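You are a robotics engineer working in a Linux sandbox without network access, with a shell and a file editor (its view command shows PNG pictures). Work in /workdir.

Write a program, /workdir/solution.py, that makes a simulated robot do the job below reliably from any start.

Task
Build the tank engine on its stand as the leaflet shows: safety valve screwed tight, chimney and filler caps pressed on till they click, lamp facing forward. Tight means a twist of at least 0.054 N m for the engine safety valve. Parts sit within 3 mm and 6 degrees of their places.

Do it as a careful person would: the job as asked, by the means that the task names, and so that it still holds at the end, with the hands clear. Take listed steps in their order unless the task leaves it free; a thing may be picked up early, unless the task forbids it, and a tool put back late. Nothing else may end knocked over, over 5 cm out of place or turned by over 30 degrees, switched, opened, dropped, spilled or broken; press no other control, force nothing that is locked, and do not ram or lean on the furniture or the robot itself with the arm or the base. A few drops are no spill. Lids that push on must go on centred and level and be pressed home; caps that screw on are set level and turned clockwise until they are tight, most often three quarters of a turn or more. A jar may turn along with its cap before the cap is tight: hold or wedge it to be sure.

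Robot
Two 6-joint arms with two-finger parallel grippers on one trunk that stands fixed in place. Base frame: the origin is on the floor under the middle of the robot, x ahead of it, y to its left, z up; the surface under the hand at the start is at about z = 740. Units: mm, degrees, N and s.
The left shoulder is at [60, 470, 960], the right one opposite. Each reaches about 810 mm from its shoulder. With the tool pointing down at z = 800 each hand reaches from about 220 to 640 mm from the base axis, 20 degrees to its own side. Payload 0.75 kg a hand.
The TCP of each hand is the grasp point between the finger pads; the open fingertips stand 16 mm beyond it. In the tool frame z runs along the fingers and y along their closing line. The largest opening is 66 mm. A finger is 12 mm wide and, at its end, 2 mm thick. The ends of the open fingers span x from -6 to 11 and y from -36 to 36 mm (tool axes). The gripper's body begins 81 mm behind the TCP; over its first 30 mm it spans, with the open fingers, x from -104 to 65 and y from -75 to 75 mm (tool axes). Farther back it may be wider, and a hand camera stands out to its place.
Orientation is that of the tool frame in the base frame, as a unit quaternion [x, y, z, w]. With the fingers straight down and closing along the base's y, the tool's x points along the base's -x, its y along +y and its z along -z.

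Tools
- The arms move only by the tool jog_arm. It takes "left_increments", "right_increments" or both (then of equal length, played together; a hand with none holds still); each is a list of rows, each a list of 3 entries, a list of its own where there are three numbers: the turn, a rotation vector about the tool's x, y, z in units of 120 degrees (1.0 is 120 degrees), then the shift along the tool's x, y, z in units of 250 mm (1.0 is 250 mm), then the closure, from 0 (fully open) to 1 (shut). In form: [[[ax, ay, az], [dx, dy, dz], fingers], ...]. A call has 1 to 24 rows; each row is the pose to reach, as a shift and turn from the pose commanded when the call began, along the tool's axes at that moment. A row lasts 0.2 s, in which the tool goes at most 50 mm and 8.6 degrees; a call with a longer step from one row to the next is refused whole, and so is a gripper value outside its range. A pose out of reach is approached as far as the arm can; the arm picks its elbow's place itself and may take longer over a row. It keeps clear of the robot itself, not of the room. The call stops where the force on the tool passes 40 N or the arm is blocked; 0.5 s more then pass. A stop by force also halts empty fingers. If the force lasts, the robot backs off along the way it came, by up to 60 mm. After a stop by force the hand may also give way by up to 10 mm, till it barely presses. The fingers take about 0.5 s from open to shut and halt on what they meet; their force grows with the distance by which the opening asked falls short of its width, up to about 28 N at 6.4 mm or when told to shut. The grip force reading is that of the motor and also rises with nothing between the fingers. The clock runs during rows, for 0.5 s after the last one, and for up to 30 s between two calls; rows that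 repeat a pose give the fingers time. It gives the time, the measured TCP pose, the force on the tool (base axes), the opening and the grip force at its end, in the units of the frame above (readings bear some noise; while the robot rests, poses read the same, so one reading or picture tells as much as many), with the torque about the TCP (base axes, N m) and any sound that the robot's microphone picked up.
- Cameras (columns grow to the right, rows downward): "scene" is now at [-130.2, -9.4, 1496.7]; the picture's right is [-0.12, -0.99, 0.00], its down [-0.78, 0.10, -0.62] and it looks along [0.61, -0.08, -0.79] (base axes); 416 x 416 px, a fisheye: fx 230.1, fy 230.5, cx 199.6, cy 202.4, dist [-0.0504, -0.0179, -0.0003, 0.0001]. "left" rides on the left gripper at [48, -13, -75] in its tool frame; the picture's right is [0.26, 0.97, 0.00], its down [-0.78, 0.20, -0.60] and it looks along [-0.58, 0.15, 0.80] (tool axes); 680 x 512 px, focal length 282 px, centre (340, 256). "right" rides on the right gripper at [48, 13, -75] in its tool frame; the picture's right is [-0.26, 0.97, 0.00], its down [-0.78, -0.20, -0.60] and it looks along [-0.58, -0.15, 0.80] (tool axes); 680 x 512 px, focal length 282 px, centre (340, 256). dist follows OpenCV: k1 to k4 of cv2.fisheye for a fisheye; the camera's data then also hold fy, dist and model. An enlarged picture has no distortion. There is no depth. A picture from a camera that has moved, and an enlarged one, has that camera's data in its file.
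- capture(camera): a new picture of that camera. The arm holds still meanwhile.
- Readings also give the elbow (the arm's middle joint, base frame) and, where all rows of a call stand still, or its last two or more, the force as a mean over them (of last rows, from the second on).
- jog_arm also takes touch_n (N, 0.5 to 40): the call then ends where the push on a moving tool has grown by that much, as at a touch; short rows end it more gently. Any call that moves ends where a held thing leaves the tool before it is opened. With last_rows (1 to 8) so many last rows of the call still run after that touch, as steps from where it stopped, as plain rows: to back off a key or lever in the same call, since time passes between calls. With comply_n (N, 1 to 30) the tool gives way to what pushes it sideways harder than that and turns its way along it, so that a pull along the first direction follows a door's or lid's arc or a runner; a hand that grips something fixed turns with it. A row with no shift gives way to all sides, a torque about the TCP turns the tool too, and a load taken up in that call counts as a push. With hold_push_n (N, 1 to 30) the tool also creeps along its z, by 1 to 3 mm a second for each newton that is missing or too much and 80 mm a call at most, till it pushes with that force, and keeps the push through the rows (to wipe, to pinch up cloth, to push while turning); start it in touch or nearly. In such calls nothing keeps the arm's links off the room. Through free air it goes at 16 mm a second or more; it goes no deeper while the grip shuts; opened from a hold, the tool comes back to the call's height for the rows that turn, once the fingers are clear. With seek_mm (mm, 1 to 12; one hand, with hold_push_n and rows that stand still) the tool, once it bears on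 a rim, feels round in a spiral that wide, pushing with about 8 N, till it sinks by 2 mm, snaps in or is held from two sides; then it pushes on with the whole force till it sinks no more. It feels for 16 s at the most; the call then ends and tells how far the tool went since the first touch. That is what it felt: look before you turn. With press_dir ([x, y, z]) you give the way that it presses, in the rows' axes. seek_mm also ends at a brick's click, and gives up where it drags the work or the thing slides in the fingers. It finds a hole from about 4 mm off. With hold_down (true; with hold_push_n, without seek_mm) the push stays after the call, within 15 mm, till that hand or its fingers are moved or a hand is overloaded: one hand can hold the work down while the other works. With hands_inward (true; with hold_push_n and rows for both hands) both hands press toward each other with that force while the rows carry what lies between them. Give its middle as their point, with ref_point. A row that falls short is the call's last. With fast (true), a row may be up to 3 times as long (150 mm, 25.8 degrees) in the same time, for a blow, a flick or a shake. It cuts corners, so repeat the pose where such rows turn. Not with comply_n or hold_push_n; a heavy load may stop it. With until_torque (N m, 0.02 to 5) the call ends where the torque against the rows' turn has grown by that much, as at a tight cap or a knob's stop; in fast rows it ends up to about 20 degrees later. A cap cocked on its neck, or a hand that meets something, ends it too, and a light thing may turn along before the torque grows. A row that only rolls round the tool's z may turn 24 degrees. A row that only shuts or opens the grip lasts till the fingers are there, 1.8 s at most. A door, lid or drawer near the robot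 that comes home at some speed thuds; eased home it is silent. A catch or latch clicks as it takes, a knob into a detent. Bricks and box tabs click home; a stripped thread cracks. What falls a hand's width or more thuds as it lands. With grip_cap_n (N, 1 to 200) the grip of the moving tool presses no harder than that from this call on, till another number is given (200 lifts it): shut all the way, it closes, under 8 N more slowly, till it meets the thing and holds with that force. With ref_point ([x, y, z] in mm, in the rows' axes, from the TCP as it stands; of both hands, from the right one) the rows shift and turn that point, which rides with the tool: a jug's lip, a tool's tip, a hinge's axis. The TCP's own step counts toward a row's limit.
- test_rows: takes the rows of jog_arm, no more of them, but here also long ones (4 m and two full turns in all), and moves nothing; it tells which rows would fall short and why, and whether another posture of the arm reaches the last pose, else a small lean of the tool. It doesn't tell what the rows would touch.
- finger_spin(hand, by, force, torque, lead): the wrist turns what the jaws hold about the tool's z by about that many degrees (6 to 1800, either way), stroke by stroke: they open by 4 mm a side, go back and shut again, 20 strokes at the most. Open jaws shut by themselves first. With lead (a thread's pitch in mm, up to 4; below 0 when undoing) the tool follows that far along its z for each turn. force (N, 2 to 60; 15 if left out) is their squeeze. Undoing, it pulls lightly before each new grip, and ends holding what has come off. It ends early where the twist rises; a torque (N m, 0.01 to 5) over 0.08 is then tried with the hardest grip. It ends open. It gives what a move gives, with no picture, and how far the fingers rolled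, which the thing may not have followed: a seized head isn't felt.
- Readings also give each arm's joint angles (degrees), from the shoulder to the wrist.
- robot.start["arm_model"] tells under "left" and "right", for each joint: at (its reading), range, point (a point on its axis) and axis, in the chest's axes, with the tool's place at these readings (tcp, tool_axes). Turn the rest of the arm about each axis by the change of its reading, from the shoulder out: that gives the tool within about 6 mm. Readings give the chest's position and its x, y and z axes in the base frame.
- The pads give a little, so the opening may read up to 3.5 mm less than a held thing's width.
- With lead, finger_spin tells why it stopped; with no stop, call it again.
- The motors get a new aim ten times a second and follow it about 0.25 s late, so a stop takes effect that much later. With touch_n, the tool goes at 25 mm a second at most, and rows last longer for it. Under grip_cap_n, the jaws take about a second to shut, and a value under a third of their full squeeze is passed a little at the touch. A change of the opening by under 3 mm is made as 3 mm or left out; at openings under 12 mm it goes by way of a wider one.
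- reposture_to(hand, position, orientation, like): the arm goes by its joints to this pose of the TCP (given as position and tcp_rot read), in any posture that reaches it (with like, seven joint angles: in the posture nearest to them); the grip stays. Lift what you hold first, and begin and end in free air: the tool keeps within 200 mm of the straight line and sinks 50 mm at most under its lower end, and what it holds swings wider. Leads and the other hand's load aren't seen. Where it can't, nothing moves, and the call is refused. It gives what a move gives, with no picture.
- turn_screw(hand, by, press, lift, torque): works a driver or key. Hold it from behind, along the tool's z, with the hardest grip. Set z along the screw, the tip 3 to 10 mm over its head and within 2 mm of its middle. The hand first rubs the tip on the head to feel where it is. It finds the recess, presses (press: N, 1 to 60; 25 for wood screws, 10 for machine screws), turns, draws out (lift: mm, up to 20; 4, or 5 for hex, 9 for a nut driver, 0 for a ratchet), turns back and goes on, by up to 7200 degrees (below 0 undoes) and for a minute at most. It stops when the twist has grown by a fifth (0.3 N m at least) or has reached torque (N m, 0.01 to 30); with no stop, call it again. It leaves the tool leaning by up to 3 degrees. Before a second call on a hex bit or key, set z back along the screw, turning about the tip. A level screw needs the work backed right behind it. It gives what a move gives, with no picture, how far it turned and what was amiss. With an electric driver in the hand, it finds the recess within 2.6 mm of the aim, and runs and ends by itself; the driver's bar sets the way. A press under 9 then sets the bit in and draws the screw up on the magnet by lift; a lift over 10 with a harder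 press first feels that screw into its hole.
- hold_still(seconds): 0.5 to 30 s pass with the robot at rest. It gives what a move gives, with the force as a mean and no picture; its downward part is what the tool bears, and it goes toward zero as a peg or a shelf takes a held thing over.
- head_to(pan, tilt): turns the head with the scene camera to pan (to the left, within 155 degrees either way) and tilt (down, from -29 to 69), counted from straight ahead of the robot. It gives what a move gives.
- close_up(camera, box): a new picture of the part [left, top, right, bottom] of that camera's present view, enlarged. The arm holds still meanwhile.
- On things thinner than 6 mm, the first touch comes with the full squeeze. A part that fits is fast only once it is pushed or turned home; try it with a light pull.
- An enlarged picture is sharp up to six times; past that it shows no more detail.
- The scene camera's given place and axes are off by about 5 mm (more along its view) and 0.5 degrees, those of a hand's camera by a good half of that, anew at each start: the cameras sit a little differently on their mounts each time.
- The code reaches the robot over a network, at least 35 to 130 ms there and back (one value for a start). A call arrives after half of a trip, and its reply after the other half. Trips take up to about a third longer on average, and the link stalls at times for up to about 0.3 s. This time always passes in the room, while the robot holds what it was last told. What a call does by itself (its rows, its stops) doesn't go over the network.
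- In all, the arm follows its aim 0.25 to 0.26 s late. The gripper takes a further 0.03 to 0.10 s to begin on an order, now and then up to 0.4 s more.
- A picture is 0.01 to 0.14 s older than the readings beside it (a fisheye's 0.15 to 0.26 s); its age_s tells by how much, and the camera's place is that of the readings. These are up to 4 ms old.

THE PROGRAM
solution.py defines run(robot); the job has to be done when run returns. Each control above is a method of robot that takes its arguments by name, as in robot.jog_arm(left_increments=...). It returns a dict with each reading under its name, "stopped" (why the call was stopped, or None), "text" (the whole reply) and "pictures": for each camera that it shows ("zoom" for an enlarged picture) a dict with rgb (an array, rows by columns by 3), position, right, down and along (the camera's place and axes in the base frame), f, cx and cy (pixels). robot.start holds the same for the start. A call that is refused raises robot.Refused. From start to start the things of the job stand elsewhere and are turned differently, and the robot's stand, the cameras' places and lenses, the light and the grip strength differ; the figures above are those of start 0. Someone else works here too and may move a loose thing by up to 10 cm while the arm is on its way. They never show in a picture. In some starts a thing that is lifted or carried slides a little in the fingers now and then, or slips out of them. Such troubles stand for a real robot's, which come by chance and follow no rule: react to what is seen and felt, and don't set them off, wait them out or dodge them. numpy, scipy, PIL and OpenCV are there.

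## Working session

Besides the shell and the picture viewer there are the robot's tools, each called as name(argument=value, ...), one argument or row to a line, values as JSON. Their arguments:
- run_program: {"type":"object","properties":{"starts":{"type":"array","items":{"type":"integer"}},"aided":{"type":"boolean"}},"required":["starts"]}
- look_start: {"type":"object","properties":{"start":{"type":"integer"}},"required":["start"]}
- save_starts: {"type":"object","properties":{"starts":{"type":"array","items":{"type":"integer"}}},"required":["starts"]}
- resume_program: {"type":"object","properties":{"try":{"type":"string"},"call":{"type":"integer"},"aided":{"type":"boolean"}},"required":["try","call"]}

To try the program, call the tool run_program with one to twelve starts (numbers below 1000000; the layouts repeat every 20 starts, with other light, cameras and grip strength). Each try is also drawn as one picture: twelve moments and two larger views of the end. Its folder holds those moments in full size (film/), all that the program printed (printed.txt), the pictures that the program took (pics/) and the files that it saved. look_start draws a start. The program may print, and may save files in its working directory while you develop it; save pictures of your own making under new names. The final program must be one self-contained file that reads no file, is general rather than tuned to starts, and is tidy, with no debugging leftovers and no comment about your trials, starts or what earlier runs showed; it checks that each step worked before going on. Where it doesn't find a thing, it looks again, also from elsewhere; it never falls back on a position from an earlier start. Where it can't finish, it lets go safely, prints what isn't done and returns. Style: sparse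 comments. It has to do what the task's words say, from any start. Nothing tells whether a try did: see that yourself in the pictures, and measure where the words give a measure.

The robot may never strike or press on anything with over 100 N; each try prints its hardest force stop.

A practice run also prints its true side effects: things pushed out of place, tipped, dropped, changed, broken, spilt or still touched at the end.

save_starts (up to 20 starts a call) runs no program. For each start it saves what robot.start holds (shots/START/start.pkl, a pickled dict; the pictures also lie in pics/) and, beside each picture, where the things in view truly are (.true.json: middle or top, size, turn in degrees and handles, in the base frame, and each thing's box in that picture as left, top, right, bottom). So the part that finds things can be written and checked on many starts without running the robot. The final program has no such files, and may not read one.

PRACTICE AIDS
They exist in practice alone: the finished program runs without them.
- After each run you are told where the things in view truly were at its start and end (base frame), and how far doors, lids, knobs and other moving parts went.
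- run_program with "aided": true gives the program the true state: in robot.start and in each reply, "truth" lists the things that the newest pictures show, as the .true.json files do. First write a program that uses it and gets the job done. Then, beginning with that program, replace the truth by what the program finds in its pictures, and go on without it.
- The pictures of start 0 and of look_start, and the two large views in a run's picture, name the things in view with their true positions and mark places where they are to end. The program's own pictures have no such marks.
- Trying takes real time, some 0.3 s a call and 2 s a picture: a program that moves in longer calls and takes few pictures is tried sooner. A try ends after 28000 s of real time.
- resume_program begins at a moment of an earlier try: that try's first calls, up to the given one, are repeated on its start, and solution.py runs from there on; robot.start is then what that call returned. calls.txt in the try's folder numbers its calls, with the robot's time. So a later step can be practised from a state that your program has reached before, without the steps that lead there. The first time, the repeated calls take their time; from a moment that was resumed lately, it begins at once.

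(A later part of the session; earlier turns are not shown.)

run_program(
  starts=[0,4,5,6,7,8,9,10,11,12,13,14],
  aided=true,
)

```text
start 0: the program ran to its end; ended at 56 s after 69 calls; force stops 0; side effects: none; picture: runs/011_start0/film.png
truly, at the start (base frame, mm): wheelset middle [385.0, 136.0, 771.0], turned -90.0 degrees; wheelset middle [321.0, -2.0, 765.0], turned -65.0 degrees; engine chassis middle [400.0, -178.0, 770.0], turned -94.0 degrees; side tank middle [449.0, 44.0, 767.0], turned 57.0 degrees; side tank middle [485.0, 161.0, 767.0], turned 134.0 degrees; smokebox middle [623.0, -64.0, 784.0], turned 78.0 degrees; engine boiler middle [635.0, 210.0, 779.0], turned 43.0 degrees; gas tank middle [602.0, -607.0, 753.0], turned 178.0 degrees; engine cab middle [585.0, -380.0, 791.0], turned -94.0 degrees; coal bunker middle [429.0, -582.0, 749.0], turned 82.0 degrees; cab roof middle [331.0, -453.0, 761.0], turned 179.0 degrees; steam dome middle [532.0, -557.0, 762.0], turned -95.0 degrees; sand dome middle [368.0, -346.0, 760.0], turned -92.0 degrees; head lamp middle [613.0, -113.0, 761.0], turned 154.0 degrees; footplate toolbox middle [398.0, -414.0, 758.0], turned -180.0 degrees; engine safety valve middle [665.0, 92.0, 748.0], turned -167.0 degrees
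truly, at the end (base frame, mm): wheelset middle [385.0, 136.0, 771.0], turned -90.0 degrees; wheelset middle [321.0, -2.0, 765.0], turned -65.0 degrees; engine chassis middle [400.0, -178.0, 770.0], turned -94.0 degrees; side tank middle [449.0, 44.0, 767.0], turned 57.0 degrees; side tank middle [485.0, 161.0, 767.0], turned 134.0 degrees; smokebox middle [623.0, -64.0, 784.0], turned 78.0 degrees; engine boiler middle [635.0, 210.0, 779.0], turned 43.0 degrees; gas tank middle [602.0, -607.0, 753.0], turned 178.0 degrees; engine cab middle [585.0, -380.0, 791.0], turned -94.0 degrees; coal bunker middle [429.0, -582.0, 749.0], turned 82.0 degrees; cab roof middle [331.0, -453.0, 761.0], turned 179.0 degrees; steam dome middle [532.0, -557.0, 762.0], turned -95.0 degrees; sand dome middle [368.0, -346.0, 760.0], turned -92.0 degrees; head lamp middle [613.0, -113.0, 761.0], turned 154.0 degrees; footplate toolbox middle [398.0, -414.0, 758.0], turned -180.0 degrees; engine safety valve middle [665.0, 92.0, 748.0], turned -167.0 degrees
wall 1798149569.5257196
wall 1798149657.8375177 56.0

start 4: the program ran to its end; ended at 52 s after 69 calls; force stops 0; side effects: none; picture: runs/011_start4/film.png
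truly, at the start (base frame, mm): wheelset middle [351.0, 159.0, 770.0], turned -145.0 degrees; wheelset middle [484.0, 224.0, 770.0], turned 176.0 degrees; engine chassis middle [313.0, -116.0, 770.0], turned 97.0 degrees; side tank middle [468.0, 81.0, 767.0], turned -171.0 degrees; side tank middle [375.0, 249.0, 767.0], turned -167.0 degrees; smokebox middle [624.0, 25.0, 765.0], turned -83.0 degrees; engine boiler middle [585.0, 233.0, 779.0], turned -15.0 degrees; gas tank middle [509.0, -487.0, 773.0], turned -82.0 degrees; engine cab middle [713.0, -422.0, 782.0], turned 37.0 degrees; coal bunker middle [400.0, -310.0, 767.0], turned 100.0 degrees; cab roof middle [301.0, -395.0, 761.0], turned 146.0 degrees; steam dome middle [444.0, -449.0, 762.0], turned -152.0 degrees; sand dome middle [388.0, -377.0, 760.0], turned 48.0 degrees; footplate toolbox middle [406.0, -189.0, 758.0], turned 109.0 degrees; engine safety valve middle [609.0, -255.0, 748.0], turned 162.0 degrees; engine chimney middle [618.0, -120.0, 750.0], turned -59.0 degrees
truly, at the end (base frame, mm): wheelset middle [351.0, 159.0, 770.0], turned -145.0 degrees; wheelset middle [484.0, 224.0, 770.0], turned 176.0 degrees; engine chassis middle [313.0, -116.0, 770.0], turned 97.0 degrees; side tank middle [468.0, 81.0, 767.0], turned -171.0 degrees; side tank middle [375.0, 249.0, 767.0], turned -167.0 degrees; smokebox middle [624.0, 25.0, 765.0], turned -83.0 degrees; engine boiler middle [585.0, 233.0, 779.0], turned -15.0 degrees; gas tank middle [509.0, -487.0, 773.0], turned -82.0 degrees; engine cab middle [713.0, -422.0, 782.0], turned 37.0 degrees; coal bunker middle [400.0, -310.0, 767.0], turned 100.0 degrees; cab roof middle [301.0, -395.0, 761.0], turned 146.0 degrees; steam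 dome middle [444.0, -449.0, 762.0], turned -152.0 degrees; sand dome middle [388.0, -377.0, 760.0], turned 48.0 degrees; head lamp middle [555.0, -531.0, 747.0], turned 180.0 degrees; footplate toolbox middle [406.0, -189.0, 758.0], turned 109.0 degrees; engine safety valve middle [609.0, -255.0, 748.0], turned 162.0 degrees
wall 1798149600.2078395
wall 1798149689.90006 52.3

start 5: the program ran to its end; ended at 49 s after 68 calls; force stops 0; side effects: none; picture: runs/011_start5/film.png
truly, at the start (base frame, mm): wheelset middle [288.0, 346.0, 765.0], turned 82.0 degrees; wheelset middle [342.0, 253.0, 770.0], turned 133.0 degrees; engine chassis middle [350.0, 72.0, 770.0], turned -94.0 degrees; side tank middle [413.0, 291.0, 767.0], turned -80.0 degrees; side tank middle [426.0, 419.0, 767.0], turned 160.0 degrees; smokebox middle [575.0, 211.0, 784.0], turned 11.0 degrees; engine boiler middle [635.0, 451.0, 760.0], turned 101.0 degrees; gas tank middle [698.0, -200.0, 764.0], turned -112.0 degrees; engine cab middle [679.0, -287.0, 782.0], turned 78.0 degrees; coal bunker middle [307.0, -116.0, 767.0], turned 5.0 degrees; cab roof middle [300.0, -249.0, 761.0], turned 7.0 degrees; steam dome middle [381.0, -209.0, 762.0], turned 92.0 degrees; sand dome middle [374.0, -337.0, 750.0], turned -44.0 degrees; head lamp middle [557.0, -134.0, 761.0], turned 140.0 degrees; footplate toolbox middle [368.0, -136.0, 758.0], turned -38.0 degrees; engine safety valve middle [601.0, 297.0, 751.0], turned -92.0 degrees
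truly, at the end (base frame, mm): wheelset middle [288.0, 346.0, 765.0], turned 82.0 degrees; wheelset middle [342.0, 253.0, 770.0], turned 133.0 degrees; engine chassis middle [350.0, 72.0, 770.0], turned -94.0 degrees; side tank middle [413.0, 291.0, 767.0], turned -80.0 degrees; side tank middle [426.0, 419.0, 767.0], turned 160.0 degrees; smokebox middle [575.0, 211.0, 784.0], turned 11.0 degrees; engine boiler middle [635.0, 451.0, 760.0], turned 101.0 degrees; gas tank middle [698.0, -200.0, 764.0], turned -112.0 degrees; engine cab middle [679.0, -287.0, 782.0], turned 78.0 degrees; coal bunker middle [307.0, -116.0, 767.0], turned 5.0 degrees; cab roof middle [300.0, -249.0, 761.0], turned 7.0 degrees; steam dome middle [381.0, -209.0, 762.0], turned 92.0 degrees; sand dome middle [374.0, -337.0, 750.0], turned -44.0 degrees; head lamp middle [557.0, -134.0, 761.0], turned 140.0 degrees; footplate toolbox middle [368.0, -136.0, 758.0], turned -38.0 degrees; engine chimney middle [610.0, -50.0, 754.0], turned -42.0 degrees
wall 1798149632.6155572
wall 1798149716.794836 49.1

start 6: the program ran to its end; ended at 52 s after 68 calls; force stops 0; side effects: none; picture: runs/011_start6/film.png
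truly, at the start (base frame, mm): wheelset middle [292.0, 349.0, 770.0], turned 153.0 degrees; wheelset middle [429.0, 213.0, 770.0], turned -72.0 degrees; engine chassis middle [350.0, 22.0, 770.0], turned -94.0 degrees; side tank middle [412.0, 408.0, 765.0], turned 22.0 degrees; side tank middle [438.0, 304.0, 767.0], turned 38.0 degrees; smokebox middle [640.0, 195.0, 764.0], turned 117.0 degrees; engine boiler middle [610.0, 331.0, 779.0], turned -54.0 degrees; gas tank middle [553.0, -65.0, 773.0], turned -94.0 degrees; engine cab middle [575.0, -343.0, 791.0], turned -107.0 degrees; coal bunker middle [423.0, -180.0, 767.0], turned -94.0 degrees; cab roof middle [399.0, -289.0, 761.0], turned -87.0 degrees; steam dome middle [448.0, -349.0, 762.0], turned 169.0 degrees; sand dome middle [365.0, -173.0, 760.0], turned -138.0 degrees; footplate toolbox middle [303.0, -380.0, 748.0], turned 29.0 degrees; engine chimney middle [527.0, -190.0, 759.0], turned -51.0 degrees; filler cap middle [601.0, -138.0, 746.0], turned 14.0 degrees
truly, at the end (base frame, mm): wheelset middle [292.0, 349.0, 770.0], turned 153.0 degrees; wheelset middle [429.0, 213.0, 770.0], turned -72.0 degrees; engine chassis middle [350.0, 22.0, 770.0], turned -94.0 degrees; side tank middle [412.0, 408.0, 765.0], turned 22.0 degrees; side tank middle [438.0, 304.0, 767.0], turned 38.0 degrees; smokebox middle [640.0, 195.0, 764.0], turned 117.0 degrees; engine boiler middle [610.0, 331.0, 779.0], turned -54.0 degrees; gas tank middle [553.0, -65.0, 773.0], turned -94.0 degrees; engine cab middle [575.0, -343.0, 791.0], turned -107.0 degrees; coal bunker middle [423.0, -180.0, 767.0], turned -94.0 degrees; cab roof middle [399.0, -289.0, 761.0], turned -87.0 degrees; steam dome middle [448.0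, -349.0, 762.0], turned 169.0 degrees; sand dome middle [365.0, -173.0, 760.0], turned -138.0 degrees; head lamp middle [497.0, -344.0, 761.0], turned -97.0 degrees; footplate toolbox middle [303.0, -380.0, 748.0], turned 29.0 degrees; engine safety valve middle [614.0, -14.0, 748.0], turned 157.0 degrees
wall 1798149603.6567178
wall 1798149693.2520328 51.5

start 7: the program ran to its end; ended at 52 s after 68 calls; force stops 0; side effects: none; picture: runs/011_start7/film.png
truly, at the start (base frame, mm): wheelset middle [465.0, 302.0, 770.0], turned -13.0 degrees; wheelset middle [373.0, 211.0, 770.0], turned -64.0 degrees; engine chassis middle [387.0, -16.0, 770.0], turned -94.0 degrees; side tank middle [387.0, 391.0, 767.0], turned 3.0 degrees; side tank middle [492.0, 410.0, 766.0], turned 69.0 degrees; smokebox middle [685.0, 129.0, 760.0], turned 31.0 degrees; engine boiler middle [591.0, 394.0, 779.0], turned 133.0 degrees; gas tank middle [547.0, -291.0, 773.0], turned 134.0 degrees; engine cab middle [615.0, -205.0, 791.0], turned 96.0 degrees; coal bunker middle [407.0, -222.0, 767.0], turned -63.0 degrees; cab roof middle [400.0, -290.0, 761.0], turned -86.0 degrees; steam dome middle [443.0, -356.0, 762.0], turned -173.0 degrees; sand dome middle [316.0, -295.0, 755.0], turned 51.0 degrees; head lamp middle [618.0, -296.0, 761.0], turned 7.0 degrees; footplate toolbox middle [309.0, -242.0, 748.0], turned 67.0 degrees; engine safety valve middle [540.0, 216.0, 757.0], turned -123.0 degrees
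truly, at the end (base frame, mm): wheelset middle [465.0, 302.0, 770.0], turned -13.0 degrees; wheelset middle [373.0, 211.0, 770.0], turned -64.0 degrees; engine chassis middle [387.0, -16.0, 770.0], turned -94.0 degrees; side tank middle [387.0, 391.0, 767.0], turned 3.0 degrees; side tank middle [492.0, 410.0, 766.0], turned 69.0 degrees; smokebox middle [685.0, 129.0, 760.0], turned 31.0 degrees; engine boiler middle [591.0, 394.0, 779.0], turned 133.0 degrees; gas tank middle [547.0, -291.0, 773.0], turned 134.0 degrees; engine cab middle [615.0, -205.0, 791.0], turned 96.0 degrees; coal bunker middle [407.0, -222.0, 767.0], turned -63.0 degrees; cab roof middle [400.0, -290.0, 761.0], turned -86.0 degrees; steam dome middle [443.0, -356.0, 762.0], turned -173.0 degrees; sand dome middle [316.0, -295.0, 755.0], turned 51.0 degrees; footplate toolbox middle [309.0, -242.0, 748.0], turned 67.0 degrees; engine safety valve middle [540.0, 216.0, 757.0], turned -123.0 degrees; filler cap middle [568.0, 307.0, 755.0], turned -176.0 degrees
wall 1798149572.0544205
wall 1798149656.0327 51.4

start 8: the program ran to its end; ended at 50 s after 68 calls; force stops 0; side effects: none; picture: runs/011_start8/film.png
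truly, at the start (base frame, mm): wheelset middle [463.0, 314.0, 770.0], turned -15.0 degrees; wheelset middle [353.0, 181.0, 770.0], turned -100.0 degrees; engine chassis middle [350.0, -28.0, 770.0], turned -94.0 degrees; side tank middle [410.0, 245.0, 767.0], turned -90.0 degrees; side tank middle [317.0, 342.0, 767.0], turned 177.0 degrees; smokebox middle [570.0, -3.0, 784.0], turned 162.0 degrees; engine boiler middle [576.0, 297.0, 782.0], turned -55.0 degrees; gas tank middle [491.0, -447.0, 753.0], turned -178.0 degrees; engine cab middle [710.0, -260.0, 782.0], turned -177.0 degrees; coal bunker middle [286.0, -288.0, 767.0], turned -90.0 degrees; cab roof middle [367.0, -391.0, 761.0], turned -33.0 degrees; steam dome middle [264.0, -209.0, 757.0], turned 103.0 degrees; sand dome middle [455.0, -276.0, 760.0], turned -5.0 degrees; head lamp middle [540.0, -278.0, 761.0], turned 137.0 degrees; footplate toolbox middle [449.0, -327.0, 758.0], turned 21.0 degrees; engine safety valve middle [560.0, 60.0, 767.0], turned -90.0 degrees
truly, at the end (base frame, mm): wheelset middle [463.0, 314.0, 770.0], turned -15.0 degrees; wheelset middle [353.0, 181.0, 770.0], turned -100.0 degrees; engine chassis middle [350.0, -28.0, 770.0], turned -94.0 degrees; side tank middle [410.0, 245.0, 767.0], turned -90.0 degrees; side tank middle [317.0, 342.0, 767.0], turned 177.0 degrees; smokebox middle [570.0, -3.0, 784.0], turned 162.0 degrees; engine boiler middle [576.0, 297.0, 782.0], turned -55.0 degrees; gas tank middle [491.0, -447.0, 753.0], turned -178.0 degrees; engine cab middle [710.0, -260.0, 782.0], turned -177.0 degrees; coal bunker middle [286.0, -288.0, 767.0], turned -90.0 degrees; cab roof middle [367.0, -391.0, 761.0], turned -33.0 degrees; sand dome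 middle [455.0, -276.0, 760.0], turned -5.0 degrees; head lamp middle [540.0, -278.0, 761.0], turned 137.0 degrees; footplate toolbox middle [449.0, -327.0, 758.0], turned 21.0 degrees; engine safety valve middle [560.0, 60.0, 767.0], turned -90.0 degrees; filler cap middle [625.0, 69.0, 746.0], turned -18.0 degrees
wall 1798149632.367431
wall 1798149716.9366162 49.6

start 9: the program ran to its end; ended at 53 s after 68 calls; force stops 0; side effects: none; picture: runs/011_start9/film.png
truly, at the start (base frame, mm): wheelset middle [369.0, 203.0, 770.0], turned 136.0 degrees; wheelset middle [445.0, 317.0, 765.0], turned 40.0 degrees; engine chassis middle [400.0, -78.0, 770.0], turned -94.0 degrees; side tank middle [460.0, 195.0, 767.0], turned -90.0 degrees; side tank middle [515.0, 195.0, 767.0], turned -89.0 degrees; smokebox middle [590.0, 174.0, 784.0], turned -86.0 degrees; engine boiler middle [750.0, 218.0, 773.0], turned -123.0 degrees; gas tank middle [673.0, -337.0, 764.0], turned -44.0 degrees; engine cab middle [564.0, -320.0, 791.0], turned -45.0 degrees; coal bunker middle [323.0, -238.0, 766.0], turned 84.0 degrees; cab roof middle [359.0, -362.0, 761.0], turned -65.0 degrees; steam dome middle [441.0, -315.0, 762.0], turned -97.0 degrees; sand dome middle [476.0, -382.0, 760.0], turned 84.0 degrees; head lamp middle [632.0, 30.0, 761.0], turned -60.0 degrees; footplate toolbox middle [316.0, -176.0, 749.0], turned -74.0 degrees; engine safety valve middle [582.0, 277.0, 757.0], turned 46.0 degrees
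truly, at the end (base frame, mm): wheelset middle [369.0, 203.0, 770.0], turned 136.0 degrees; wheelset middle [445.0, 317.0, 765.0], turned 40.0 degrees; engine chassis middle [400.0, -78.0, 770.0], turned -94.0 degrees; side tank middle [460.0, 195.0, 767.0], turned -90.0 degrees; side tank middle [515.0, 195.0, 767.0], turned -89.0 degrees; smokebox middle [590.0, 174.0, 784.0], turned -86.0 degrees; engine boiler middle [750.0, 218.0, 773.0], turned -123.0 degrees; engine cab middle [564.0, -320.0, 791.0], turned -45.0 degrees; coal bunker middle [323.0, -238.0, 766.0], turned 84.0 degrees; cab roof middle [359.0, -362.0, 761.0], turned -65.0 degrees; steam dome middle [441.0, -315.0, 762.0], turned -97.0 degrees; sand dome middle [476.0, -382.0, 760.0], turned 84.0 degrees; head lamp middle [632.0, 30.0, 761.0], turned -60.0 degrees; footplate toolbox middle [316.0, -176.0, 749.0], turned -74.0 degrees; engine chimney middle [677.0, -135.0, 750.0], turned -147.0 degrees; filler cap middle [654.0, -74.0, 746.0], turned 79.0 degrees
wall 1798149572.350652
wall 1798149662.8854277 52.8

start 10: the program ran to its end; ended at 50 s after 68 calls; force stops 0; side effects: none; picture: runs/011_start10/film.png
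truly, at the start (base frame, mm): wheelset middle [305.0, 327.0, 770.0], turned 141.0 degrees; wheelset middle [335.0, 201.0, 771.0], turned -90.0 degrees; engine chassis middle [350.0, -28.0, 770.0], turned -94.0 degrees; side tank middle [410.0, 245.0, 767.0], turned -90.0 degrees; side tank middle [477.0, 216.0, 767.0], turned 89.0 degrees; smokebox middle [539.0, 168.0, 784.0], turned 139.0 degrees; engine boiler middle [619.0, 334.0, 779.0], turned -1.0 degrees; gas tank middle [499.0, -301.0, 773.0], turned 167.0 degrees; engine cab middle [705.0, -382.0, 782.0], turned 24.0 degrees; coal bunker middle [385.0, -213.0, 767.0], turned 131.0 degrees; cab roof middle [299.0, -345.0, 761.0], turned -68.0 degrees; steam dome middle [451.0, -385.0, 762.0], turned -156.0 degrees; sand dome middle [267.0, -233.0, 751.0], turned -101.0 degrees; head lamp middle [624.0, -201.0, 752.0], turned 114.0 degrees; footplate toolbox middle [328.0, -202.0, 758.0], turned 128.0 degrees; engine safety valve middle [602.0, 180.0, 748.0], turned 145.0 degrees
truly, at the end (base frame, mm): wheelset middle [305.0, 327.0, 770.0], turned 141.0 degrees; wheelset middle [335.0, 201.0, 771.0], turned -90.0 degrees; engine chassis middle [350.0, -28.0, 770.0], turned -94.0 degrees; side tank middle [410.0, 245.0, 767.0], turned -90.0 degrees; side tank middle [477.0, 216.0, 767.0], turned 89.0 degrees; smokebox middle [539.0, 168.0, 784.0], turned 139.0 degrees; engine boiler middle [619.0, 334.0, 779.0], turned -1.0 degrees; gas tank middle [499.0, -301.0, 773.0], turned 167.0 degrees; engine cab middle [705.0, -382.0, 782.0], turned 24.0 degrees; coal bunker middle [385.0, -213.0, 767.0], turned 131.0 degrees; cab roof middle [299.0, -345.0, 761.0], turned -68.0 degrees; steam dome middle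 [451.0, -385.0, 762.0], turned -156.0 degrees; sand dome middle [267.0, -233.0, 751.0], turned -101.0 degrees; footplate toolbox middle [328.0, -202.0, 758.0], turned 128.0 degrees; engine chimney middle [585.0, -52.0, 758.0], turned 8.0 degrees; filler cap middle [586.0, 107.0, 755.0], turned 43.0 degrees
wall 1798149601.5463421
wall 1798149690.5197625 50.0

start 11: the program ran to its end; ended at 50 s after 68 calls; force stops 0; side effects: none; picture: runs/011_start11/film.png
truly, at the start (base frame, mm): wheelset middle [471.0, 315.0, 770.0], turned 25.0 degrees; wheelset middle [354.0, 232.0, 770.0], turned -101.0 degrees; engine chassis middle [400.0, 22.0, 770.0], turned -94.0 degrees; side tank middle [376.0, 415.0, 764.0], turned -26.0 degrees; side tank middle [515.0, 295.0, 767.0], turned -89.0 degrees; smokebox middle [627.0, 278.0, 784.0], turned 175.0 degrees; engine boiler middle [668.0, 364.0, 779.0], turned -33.0 degrees; gas tank middle [686.0, -275.0, 764.0], turned 130.0 degrees; engine cab middle [599.0, -211.0, 791.0], turned -126.0 degrees; coal bunker middle [353.0, -303.0, 767.0], turned 73.0 degrees; cab roof middle [437.0, -343.0, 761.0], turned 176.0 degrees; steam dome middle [399.0, -164.0, 762.0], turned -33.0 degrees; sand dome middle [335.0, -348.0, 760.0], turned 109.0 degrees; head lamp middle [571.0, -288.0, 761.0], turned 21.0 degrees; footplate toolbox middle [449.0, -192.0, 758.0], turned -98.0 degrees; engine safety valve middle [665.0, 178.0, 748.0], turned 64.0 degrees
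truly, at the end (base frame, mm): wheelset middle [471.0, 315.0, 770.0], turned 25.0 degrees; wheelset middle [354.0, 232.0, 770.0], turned -101.0 degrees; engine chassis middle [400.0, 22.0, 770.0], turned -94.0 degrees; side tank middle [376.0, 415.0, 764.0], turned -26.0 degrees; side tank middle [515.0, 295.0, 767.0], turned -89.0 degrees; smokebox middle [627.0, 278.0, 784.0], turned 175.0 degrees; engine boiler middle [668.0, 364.0, 779.0], turned -33.0 degrees; engine cab middle [599.0, -211.0, 791.0], turned -126.0 degrees; coal bunker middle [353.0, -303.0, 767.0], turned 73.0 degrees; cab roof middle [437.0, -343.0, 761.0], turned 176.0 degrees; steam dome middle [399.0, -164.0, 762.0], turned -33.0 degrees; sand dome middle [335.0, -348.0, 760.0], turned 109.0 degrees; footplate toolbox middle [449.0, -192.0, 758.0], turned -98.0 degrees; engine safety valve middle [665.0, 178.0, 748.0], turned 64.0 degrees
wall 1798149600.1251411
wall 1798149689.61923 50.3

start 12: the program ran to its end; ended at 53 s after 68 calls; force stops 0; side effects: none; picture: runs/011_start12/film.png
truly, at the start (base frame, mm): wheelset middle [462.0, 260.0, 770.0], turned 96.0 degrees; wheelset middle [361.0, 179.0, 770.0], turned 59.0 degrees; engine chassis middle [400.0, 22.0, 770.0], turned -94.0 degrees; side tank middle [458.0, 390.0, 767.0], turned -11.0 degrees; side tank middle [515.0, 295.0, 767.0], turned -89.0 degrees; smokebox middle [731.0, 301.0, 775.0], turned 169.0 degrees; engine boiler middle [590.0, 320.0, 782.0], turned -94.0 degrees; gas tank middle [724.0, -287.0, 764.0], turned 159.0 degrees; engine cab middle [548.0, -231.0, 791.0], turned 106.0 degrees; coal bunker middle [333.0, -158.0, 767.0], turned 35.0 degrees; cab roof middle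 [316.0, -344.0, 758.0], turned -176.0 degrees; steam dome middle [399.0, -184.0, 762.0], turned -41.0 degrees; sand dome middle [317.0, -215.0, 751.0], turned -104.0 degrees; head lamp middle [654.0, 178.0, 752.0], turned -127.0 degrees; footplate toolbox middle [450.0, -276.0, 758.0], turned 108.0 degrees; engine safety valve middle [609.0, 146.0, 757.0], turned 124.0 degrees
truly, at the end (base frame, mm): wheelset middle [462.0, 260.0, 770.0], turned 96.0 degrees; wheelset middle [361.0, 179.0, 770.0], turned 59.0 degrees; engine chassis middle [400.0, 22.0, 770.0], turned -94.0 degrees; side tank middle [458.0, 390.0, 767.0], turned -11.0 degrees; side tank middle [515.0, 295.0, 767.0], turned -89.0 degrees; smokebox middle [731.0, 301.0, 775.0], turned 169.0 degrees; engine boiler middle [590.0, 320.0, 782.0], turned -94.0 degrees; engine cab middle [548.0, -231.0, 791.0], turned 106.0 degrees; coal bunker middle [333.0, -158.0, 767.0], turned 35.0 degrees; cab roof middle [316.0, -344.0, 758.0], turned -176.0 degrees; steam dome middle [399.0, -184.0, 762.0], turned -41.0 degrees; sand dome middle [317.0, -215.0, 751.0], turned -104.0 degrees; footplate toolbox middle [450.0, -276.0, 758.0], turned 108.0 degrees; filler cap middle [657.0, -163.0, 746.0], turned -62.0 degrees
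wall 1798149569.5420973
wall 1798149659.4903798 52.7

start 13: the program ran to its end; ended at 53 s after 69 calls; force stops 0; side effects: none; picture: runs/011_start13/film.png
truly, at the start (base frame, mm): wheelset middle [329.0, 466.0, 765.0], turned 8.0 degrees; wheelset middle [373.0, 249.0, 770.0], turned 0.0 degrees; engine chassis middle [350.0, 72.0, 770.0], turned -94.0 degrees; side tank middle [410.0, 345.0, 767.0], turned -90.0 degrees; side tank middle [477.0, 358.0, 767.0], turned 82.0 degrees; smokebox middle [635.0, 293.0, 760.0], turned -131.0 degrees; engine boiler middle [620.0, 403.0, 779.0], turned 175.0 degrees; gas tank middle [522.0, -357.0, 753.0], turned -176.0 degrees; engine cab middle [535.0, -130.0, 791.0], turned -94.0 degrees; coal bunker middle [250.0, -284.0, 749.0], turned -167.0 degrees; cab roof middle [336.0, -150.0, 761.0], turned -18.0 degrees; steam dome middle [264.0, -195.0, 757.0], turned -87.0 degrees; head lamp middle [545.0, 123.0, 761.0], turned -13.0 degrees; footplate toolbox middle [415.0, -257.0, 758.0], turned 91.0 degrees; engine safety valve middle [534.0, 461.0, 750.0], turned 176.0 degrees; engine chimney middle [613.0, 58.0, 750.0], turned 73.0 degrees
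truly, at the end (base frame, mm): wheelset middle [329.0, 466.0, 765.0], turned 8.0 degrees; wheelset middle [373.0, 249.0, 770.0], turned 0.0 degrees; engine chassis middle [350.0, 72.0, 770.0], turned -94.0 degrees; side tank middle [410.0, 345.0, 767.0], turned -90.0 degrees; side tank middle [477.0, 358.0, 767.0], turned 82.0 degrees; smokebox middle [635.0, 293.0, 760.0], turned -131.0 degrees; engine boiler middle [620.0, 403.0, 779.0], turned 175.0 degrees; gas tank middle [522.0, -357.0, 753.0], turned -176.0 degrees; engine cab middle [535.0, -130.0, 791.0], turned -94.0 degrees; coal bunker middle [250.0, -284.0, 749.0], turned -167.0 degrees; cab roof middle [336.0, -150.0, 761.0], turned -18.0 degrees; head lamp middle [545.0, 123.0, 761.0], turned -13.0 degrees; footplate toolbox middle [415.0, -257.0, 758.0], turned 91.0 degrees; engine chimney middle [613.0, 58.0, 750.0], turned 73.0 degrees; filler cap middle [615.0, -10.0, 746.0], turned -37.0 degrees
wall 1798149641.5588195
wall 1798149724.5498984 52.5

start 14: the program ran to its end; ended at 50 s after 68 calls; force stops 0; side effects: none; picture: runs/011_start14/film.png
truly, at the start (base frame, mm): wheelset middle [361.0, 164.0, 770.0], turned -133.0 degrees; wheelset middle [322.0, 65.0, 765.0], turned 149.0 degrees; engine chassis middle [400.0, -178.0, 770.0], turned -94.0 degrees; side tank middle [460.0, 95.0, 767.0], turned -90.0 degrees; side tank middle [491.0, 216.0, 765.0], turned -103.0 degrees; smokebox middle [669.0, -39.0, 775.0], turned 2.0 degrees; engine boiler middle [630.0, 185.0, 779.0], turned -112.0 degrees; gas tank middle [699.0, -517.0, 764.0], turned -78.0 degrees; engine cab middle [585.0, -380.0, 791.0], turned -94.0 degrees; coal bunker middle [404.0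, -504.0, 767.0], turned -3.0 degrees; cab roof middle [485.0, -474.0, 761.0], turned -163.0 degrees; steam dome middle [356.0, -575.0, 757.0], turned -12.0 degrees; sand dome middle [337.0, -470.0, 760.0], turned -34.0 degrees; footplate toolbox middle [342.0, -431.0, 758.0], turned 170.0 degrees; engine safety valve middle [564.0, 123.0, 757.0], turned 102.0 degrees; engine chimney middle [660.0, -159.0, 750.0], turned -112.0 degrees
truly, at the end (base frame, mm): wheelset middle [361.0, 164.0, 770.0], turned -133.0 degrees; wheelset middle [322.0, 65.0, 765.0], turned 149.0 degrees; engine chassis middle [400.0, -178.0, 770.0], turned -94.0 degrees; side tank middle [460.0, 95.0, 767.0], turned -90.0 degrees; side tank middle [491.0, 216.0, 765.0], turned -103.0 degrees; smokebox middle [669.0, -39.0, 775.0], turned 2.0 degrees; engine boiler middle [630.0, 185.0, 779.0], turned -112.0 degrees; engine cab middle [585.0, -380.0, 791.0], turned -94.0 degrees; coal bunker middle [404.0, -504.0, 767.0], turned -3.0 degrees; cab roof middle [485.0, -474.0, 761.0], turned -163.0 degrees; steam dome middle [356.0, -575.0, 757.0], turned -12.0 degrees; sand dome middle [337.0, -470.0, 760.0], turned -34.0 degrees; head lamp middle [661.0, -95.0, 747.0], turned -89.0 degrees; footplate toolbox middle [342.0, -431.0, 758.0], turned 170.0 degrees; engine safety valve middle [564.0, 123.0, 757.0], turned 102.0 degrees; engine chimney middle [660.0, -159.0, 750.0], turned -112.0 degrees
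wall 1798149634.3308923
wall 1798149718.2848065 49.8
```

```bash
cd /workdir; cat /tmp/load.txt
```

```text
 22:00:04 up 42 min,  0 users,  load average: 0.16, 0.11, 0.07
               total        used        free      shared  buff/cache   available
Mem:            3984         775        3119          13         309        3209
Swap:              0           0           0
25
USER       PID %CPU %MEM    VSZ   RSS TTY      STAT START   TIME COMMAND
```

```bash
cd /workdir
python3 - <<'E'
import pickle,cv2,numpy as np
L=pickle.load(open('runs/011_start11/log.pkl','rb'))
T=[l['pic']['rgb'] for l in L if l['tag']=='tile']
im=np.vstack([np.hstack(T[6:][::-1]),np.hstack(T[:6][::-1])])
H=[cv2.resize(l['pic']['rgb'][::-1,::-1],(416,313),interpolation=cv2.INTER_AREA) for l in L if l['tag']=='base']
W=[cv2.resize(l['pic']['rgb'],(416,313),interpolation=cv2.INTER_AREA) for l in L if l['tag'][0]=='w']
im=np.vstack([im,np.hstack([H[i] for i in(0,1,3,5,6,8)]),np.hstack([W[i] for i in (0,2,4,6,8,9)])])
cv2.imwrite('v/a.png',im[:,:,::-1])
E
```

```text
(no output)
```

View /workdir/v/a.png

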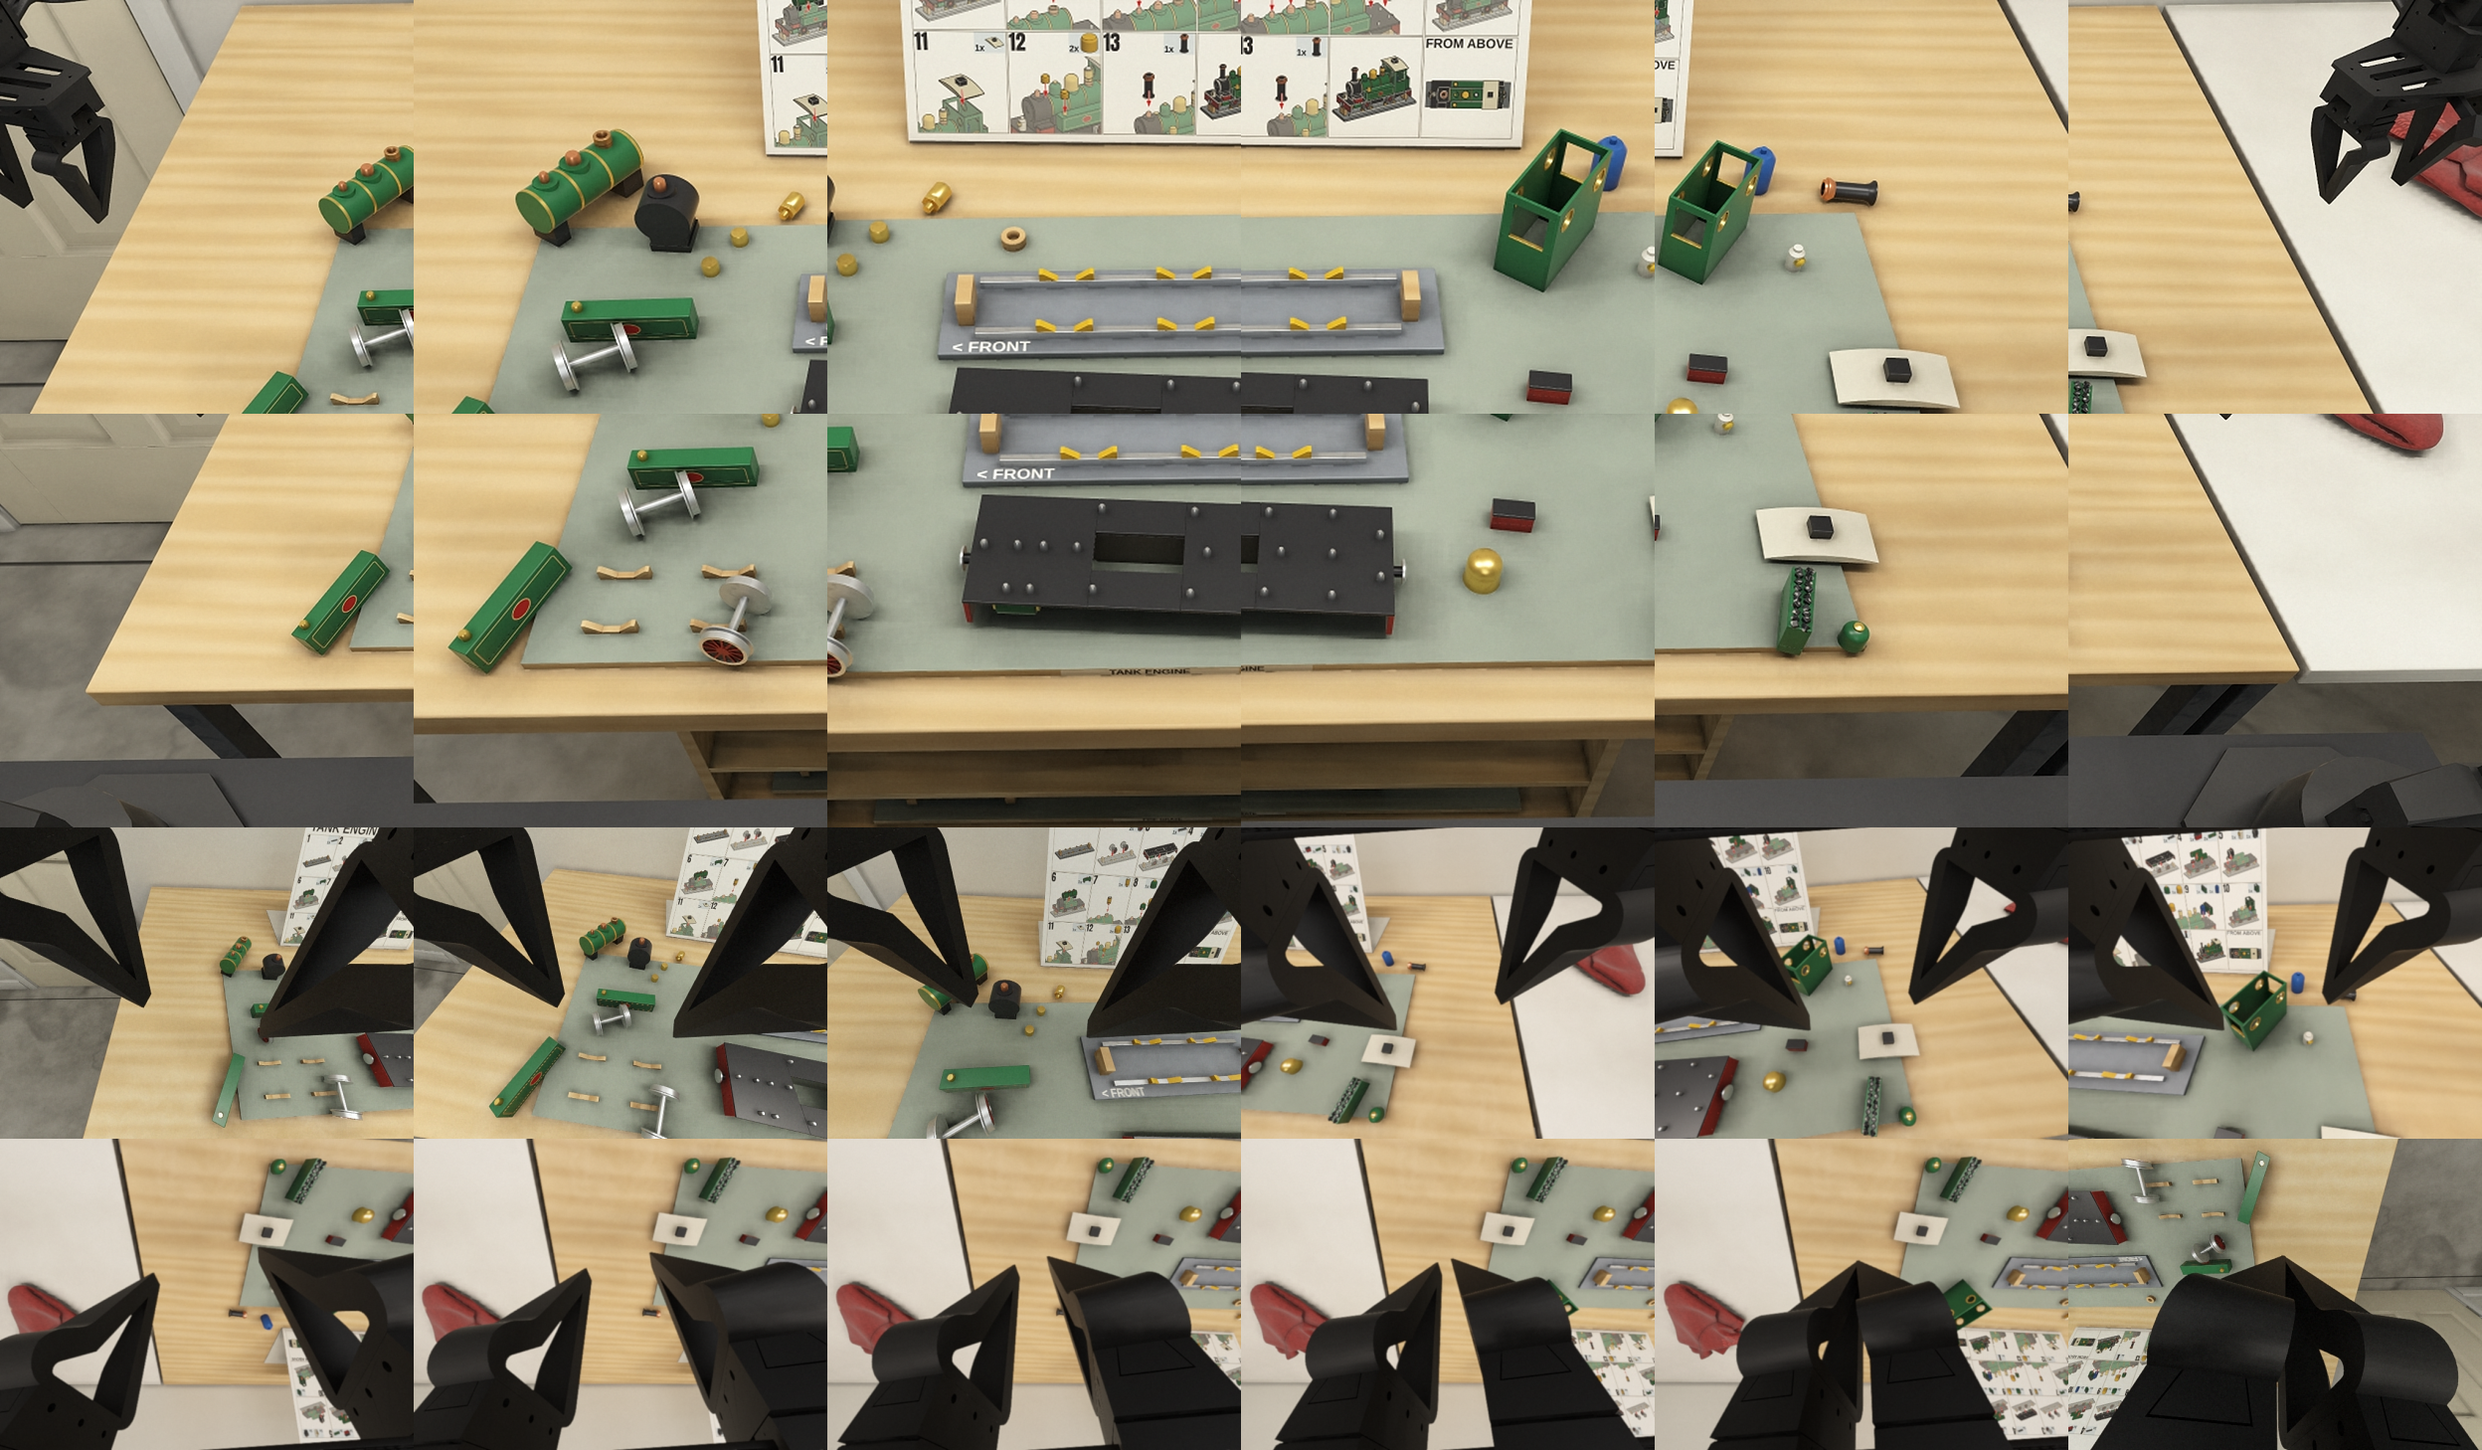

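```bash
cd /workdir && ls runs/009_start0/pics/ | head -30; python3 - <<'E'
import cv2,numpy as np,glob,pickle
F=sorted(glob.glob('runs/009_start0/pics/*zoom.png'))
ims=[(255*(cv2.imread(f)[::-1,::-1]/255.)**.55).astype(np.uint8) for f in F]
L=pickle.load(open('runs/011_start9/log.pkl','rb'))
ims+=[(255*(l['pic']['rgb'][:,:,::-1]/255.)**.5).astype(np.uint8) for l in L if l['tag'] in('w66','w40','w20','w0') and l['h']=='right']
cv2.imwrite('v/a.png',np.vstack([np.hstack(ims[i:i+3]) for i in(0,3,6)]))
E
```

```text
000_left.json
000_left.png
000_right.json
000_right.png
000_scene.json
000_scene.png
004_left.json
004_left.png
005_zoom.json
005_zoom.png
007_left.json
007_left.png
008_zoom.json
008_zoom.png
011_left.json
011_left.png
012_zoom.json
012_zoom.png
016_left.json
016_left.png
017_zoom.json
017_zoom.png
019_left.json
019_left.png
020_zoom.json
020_zoom.png
```

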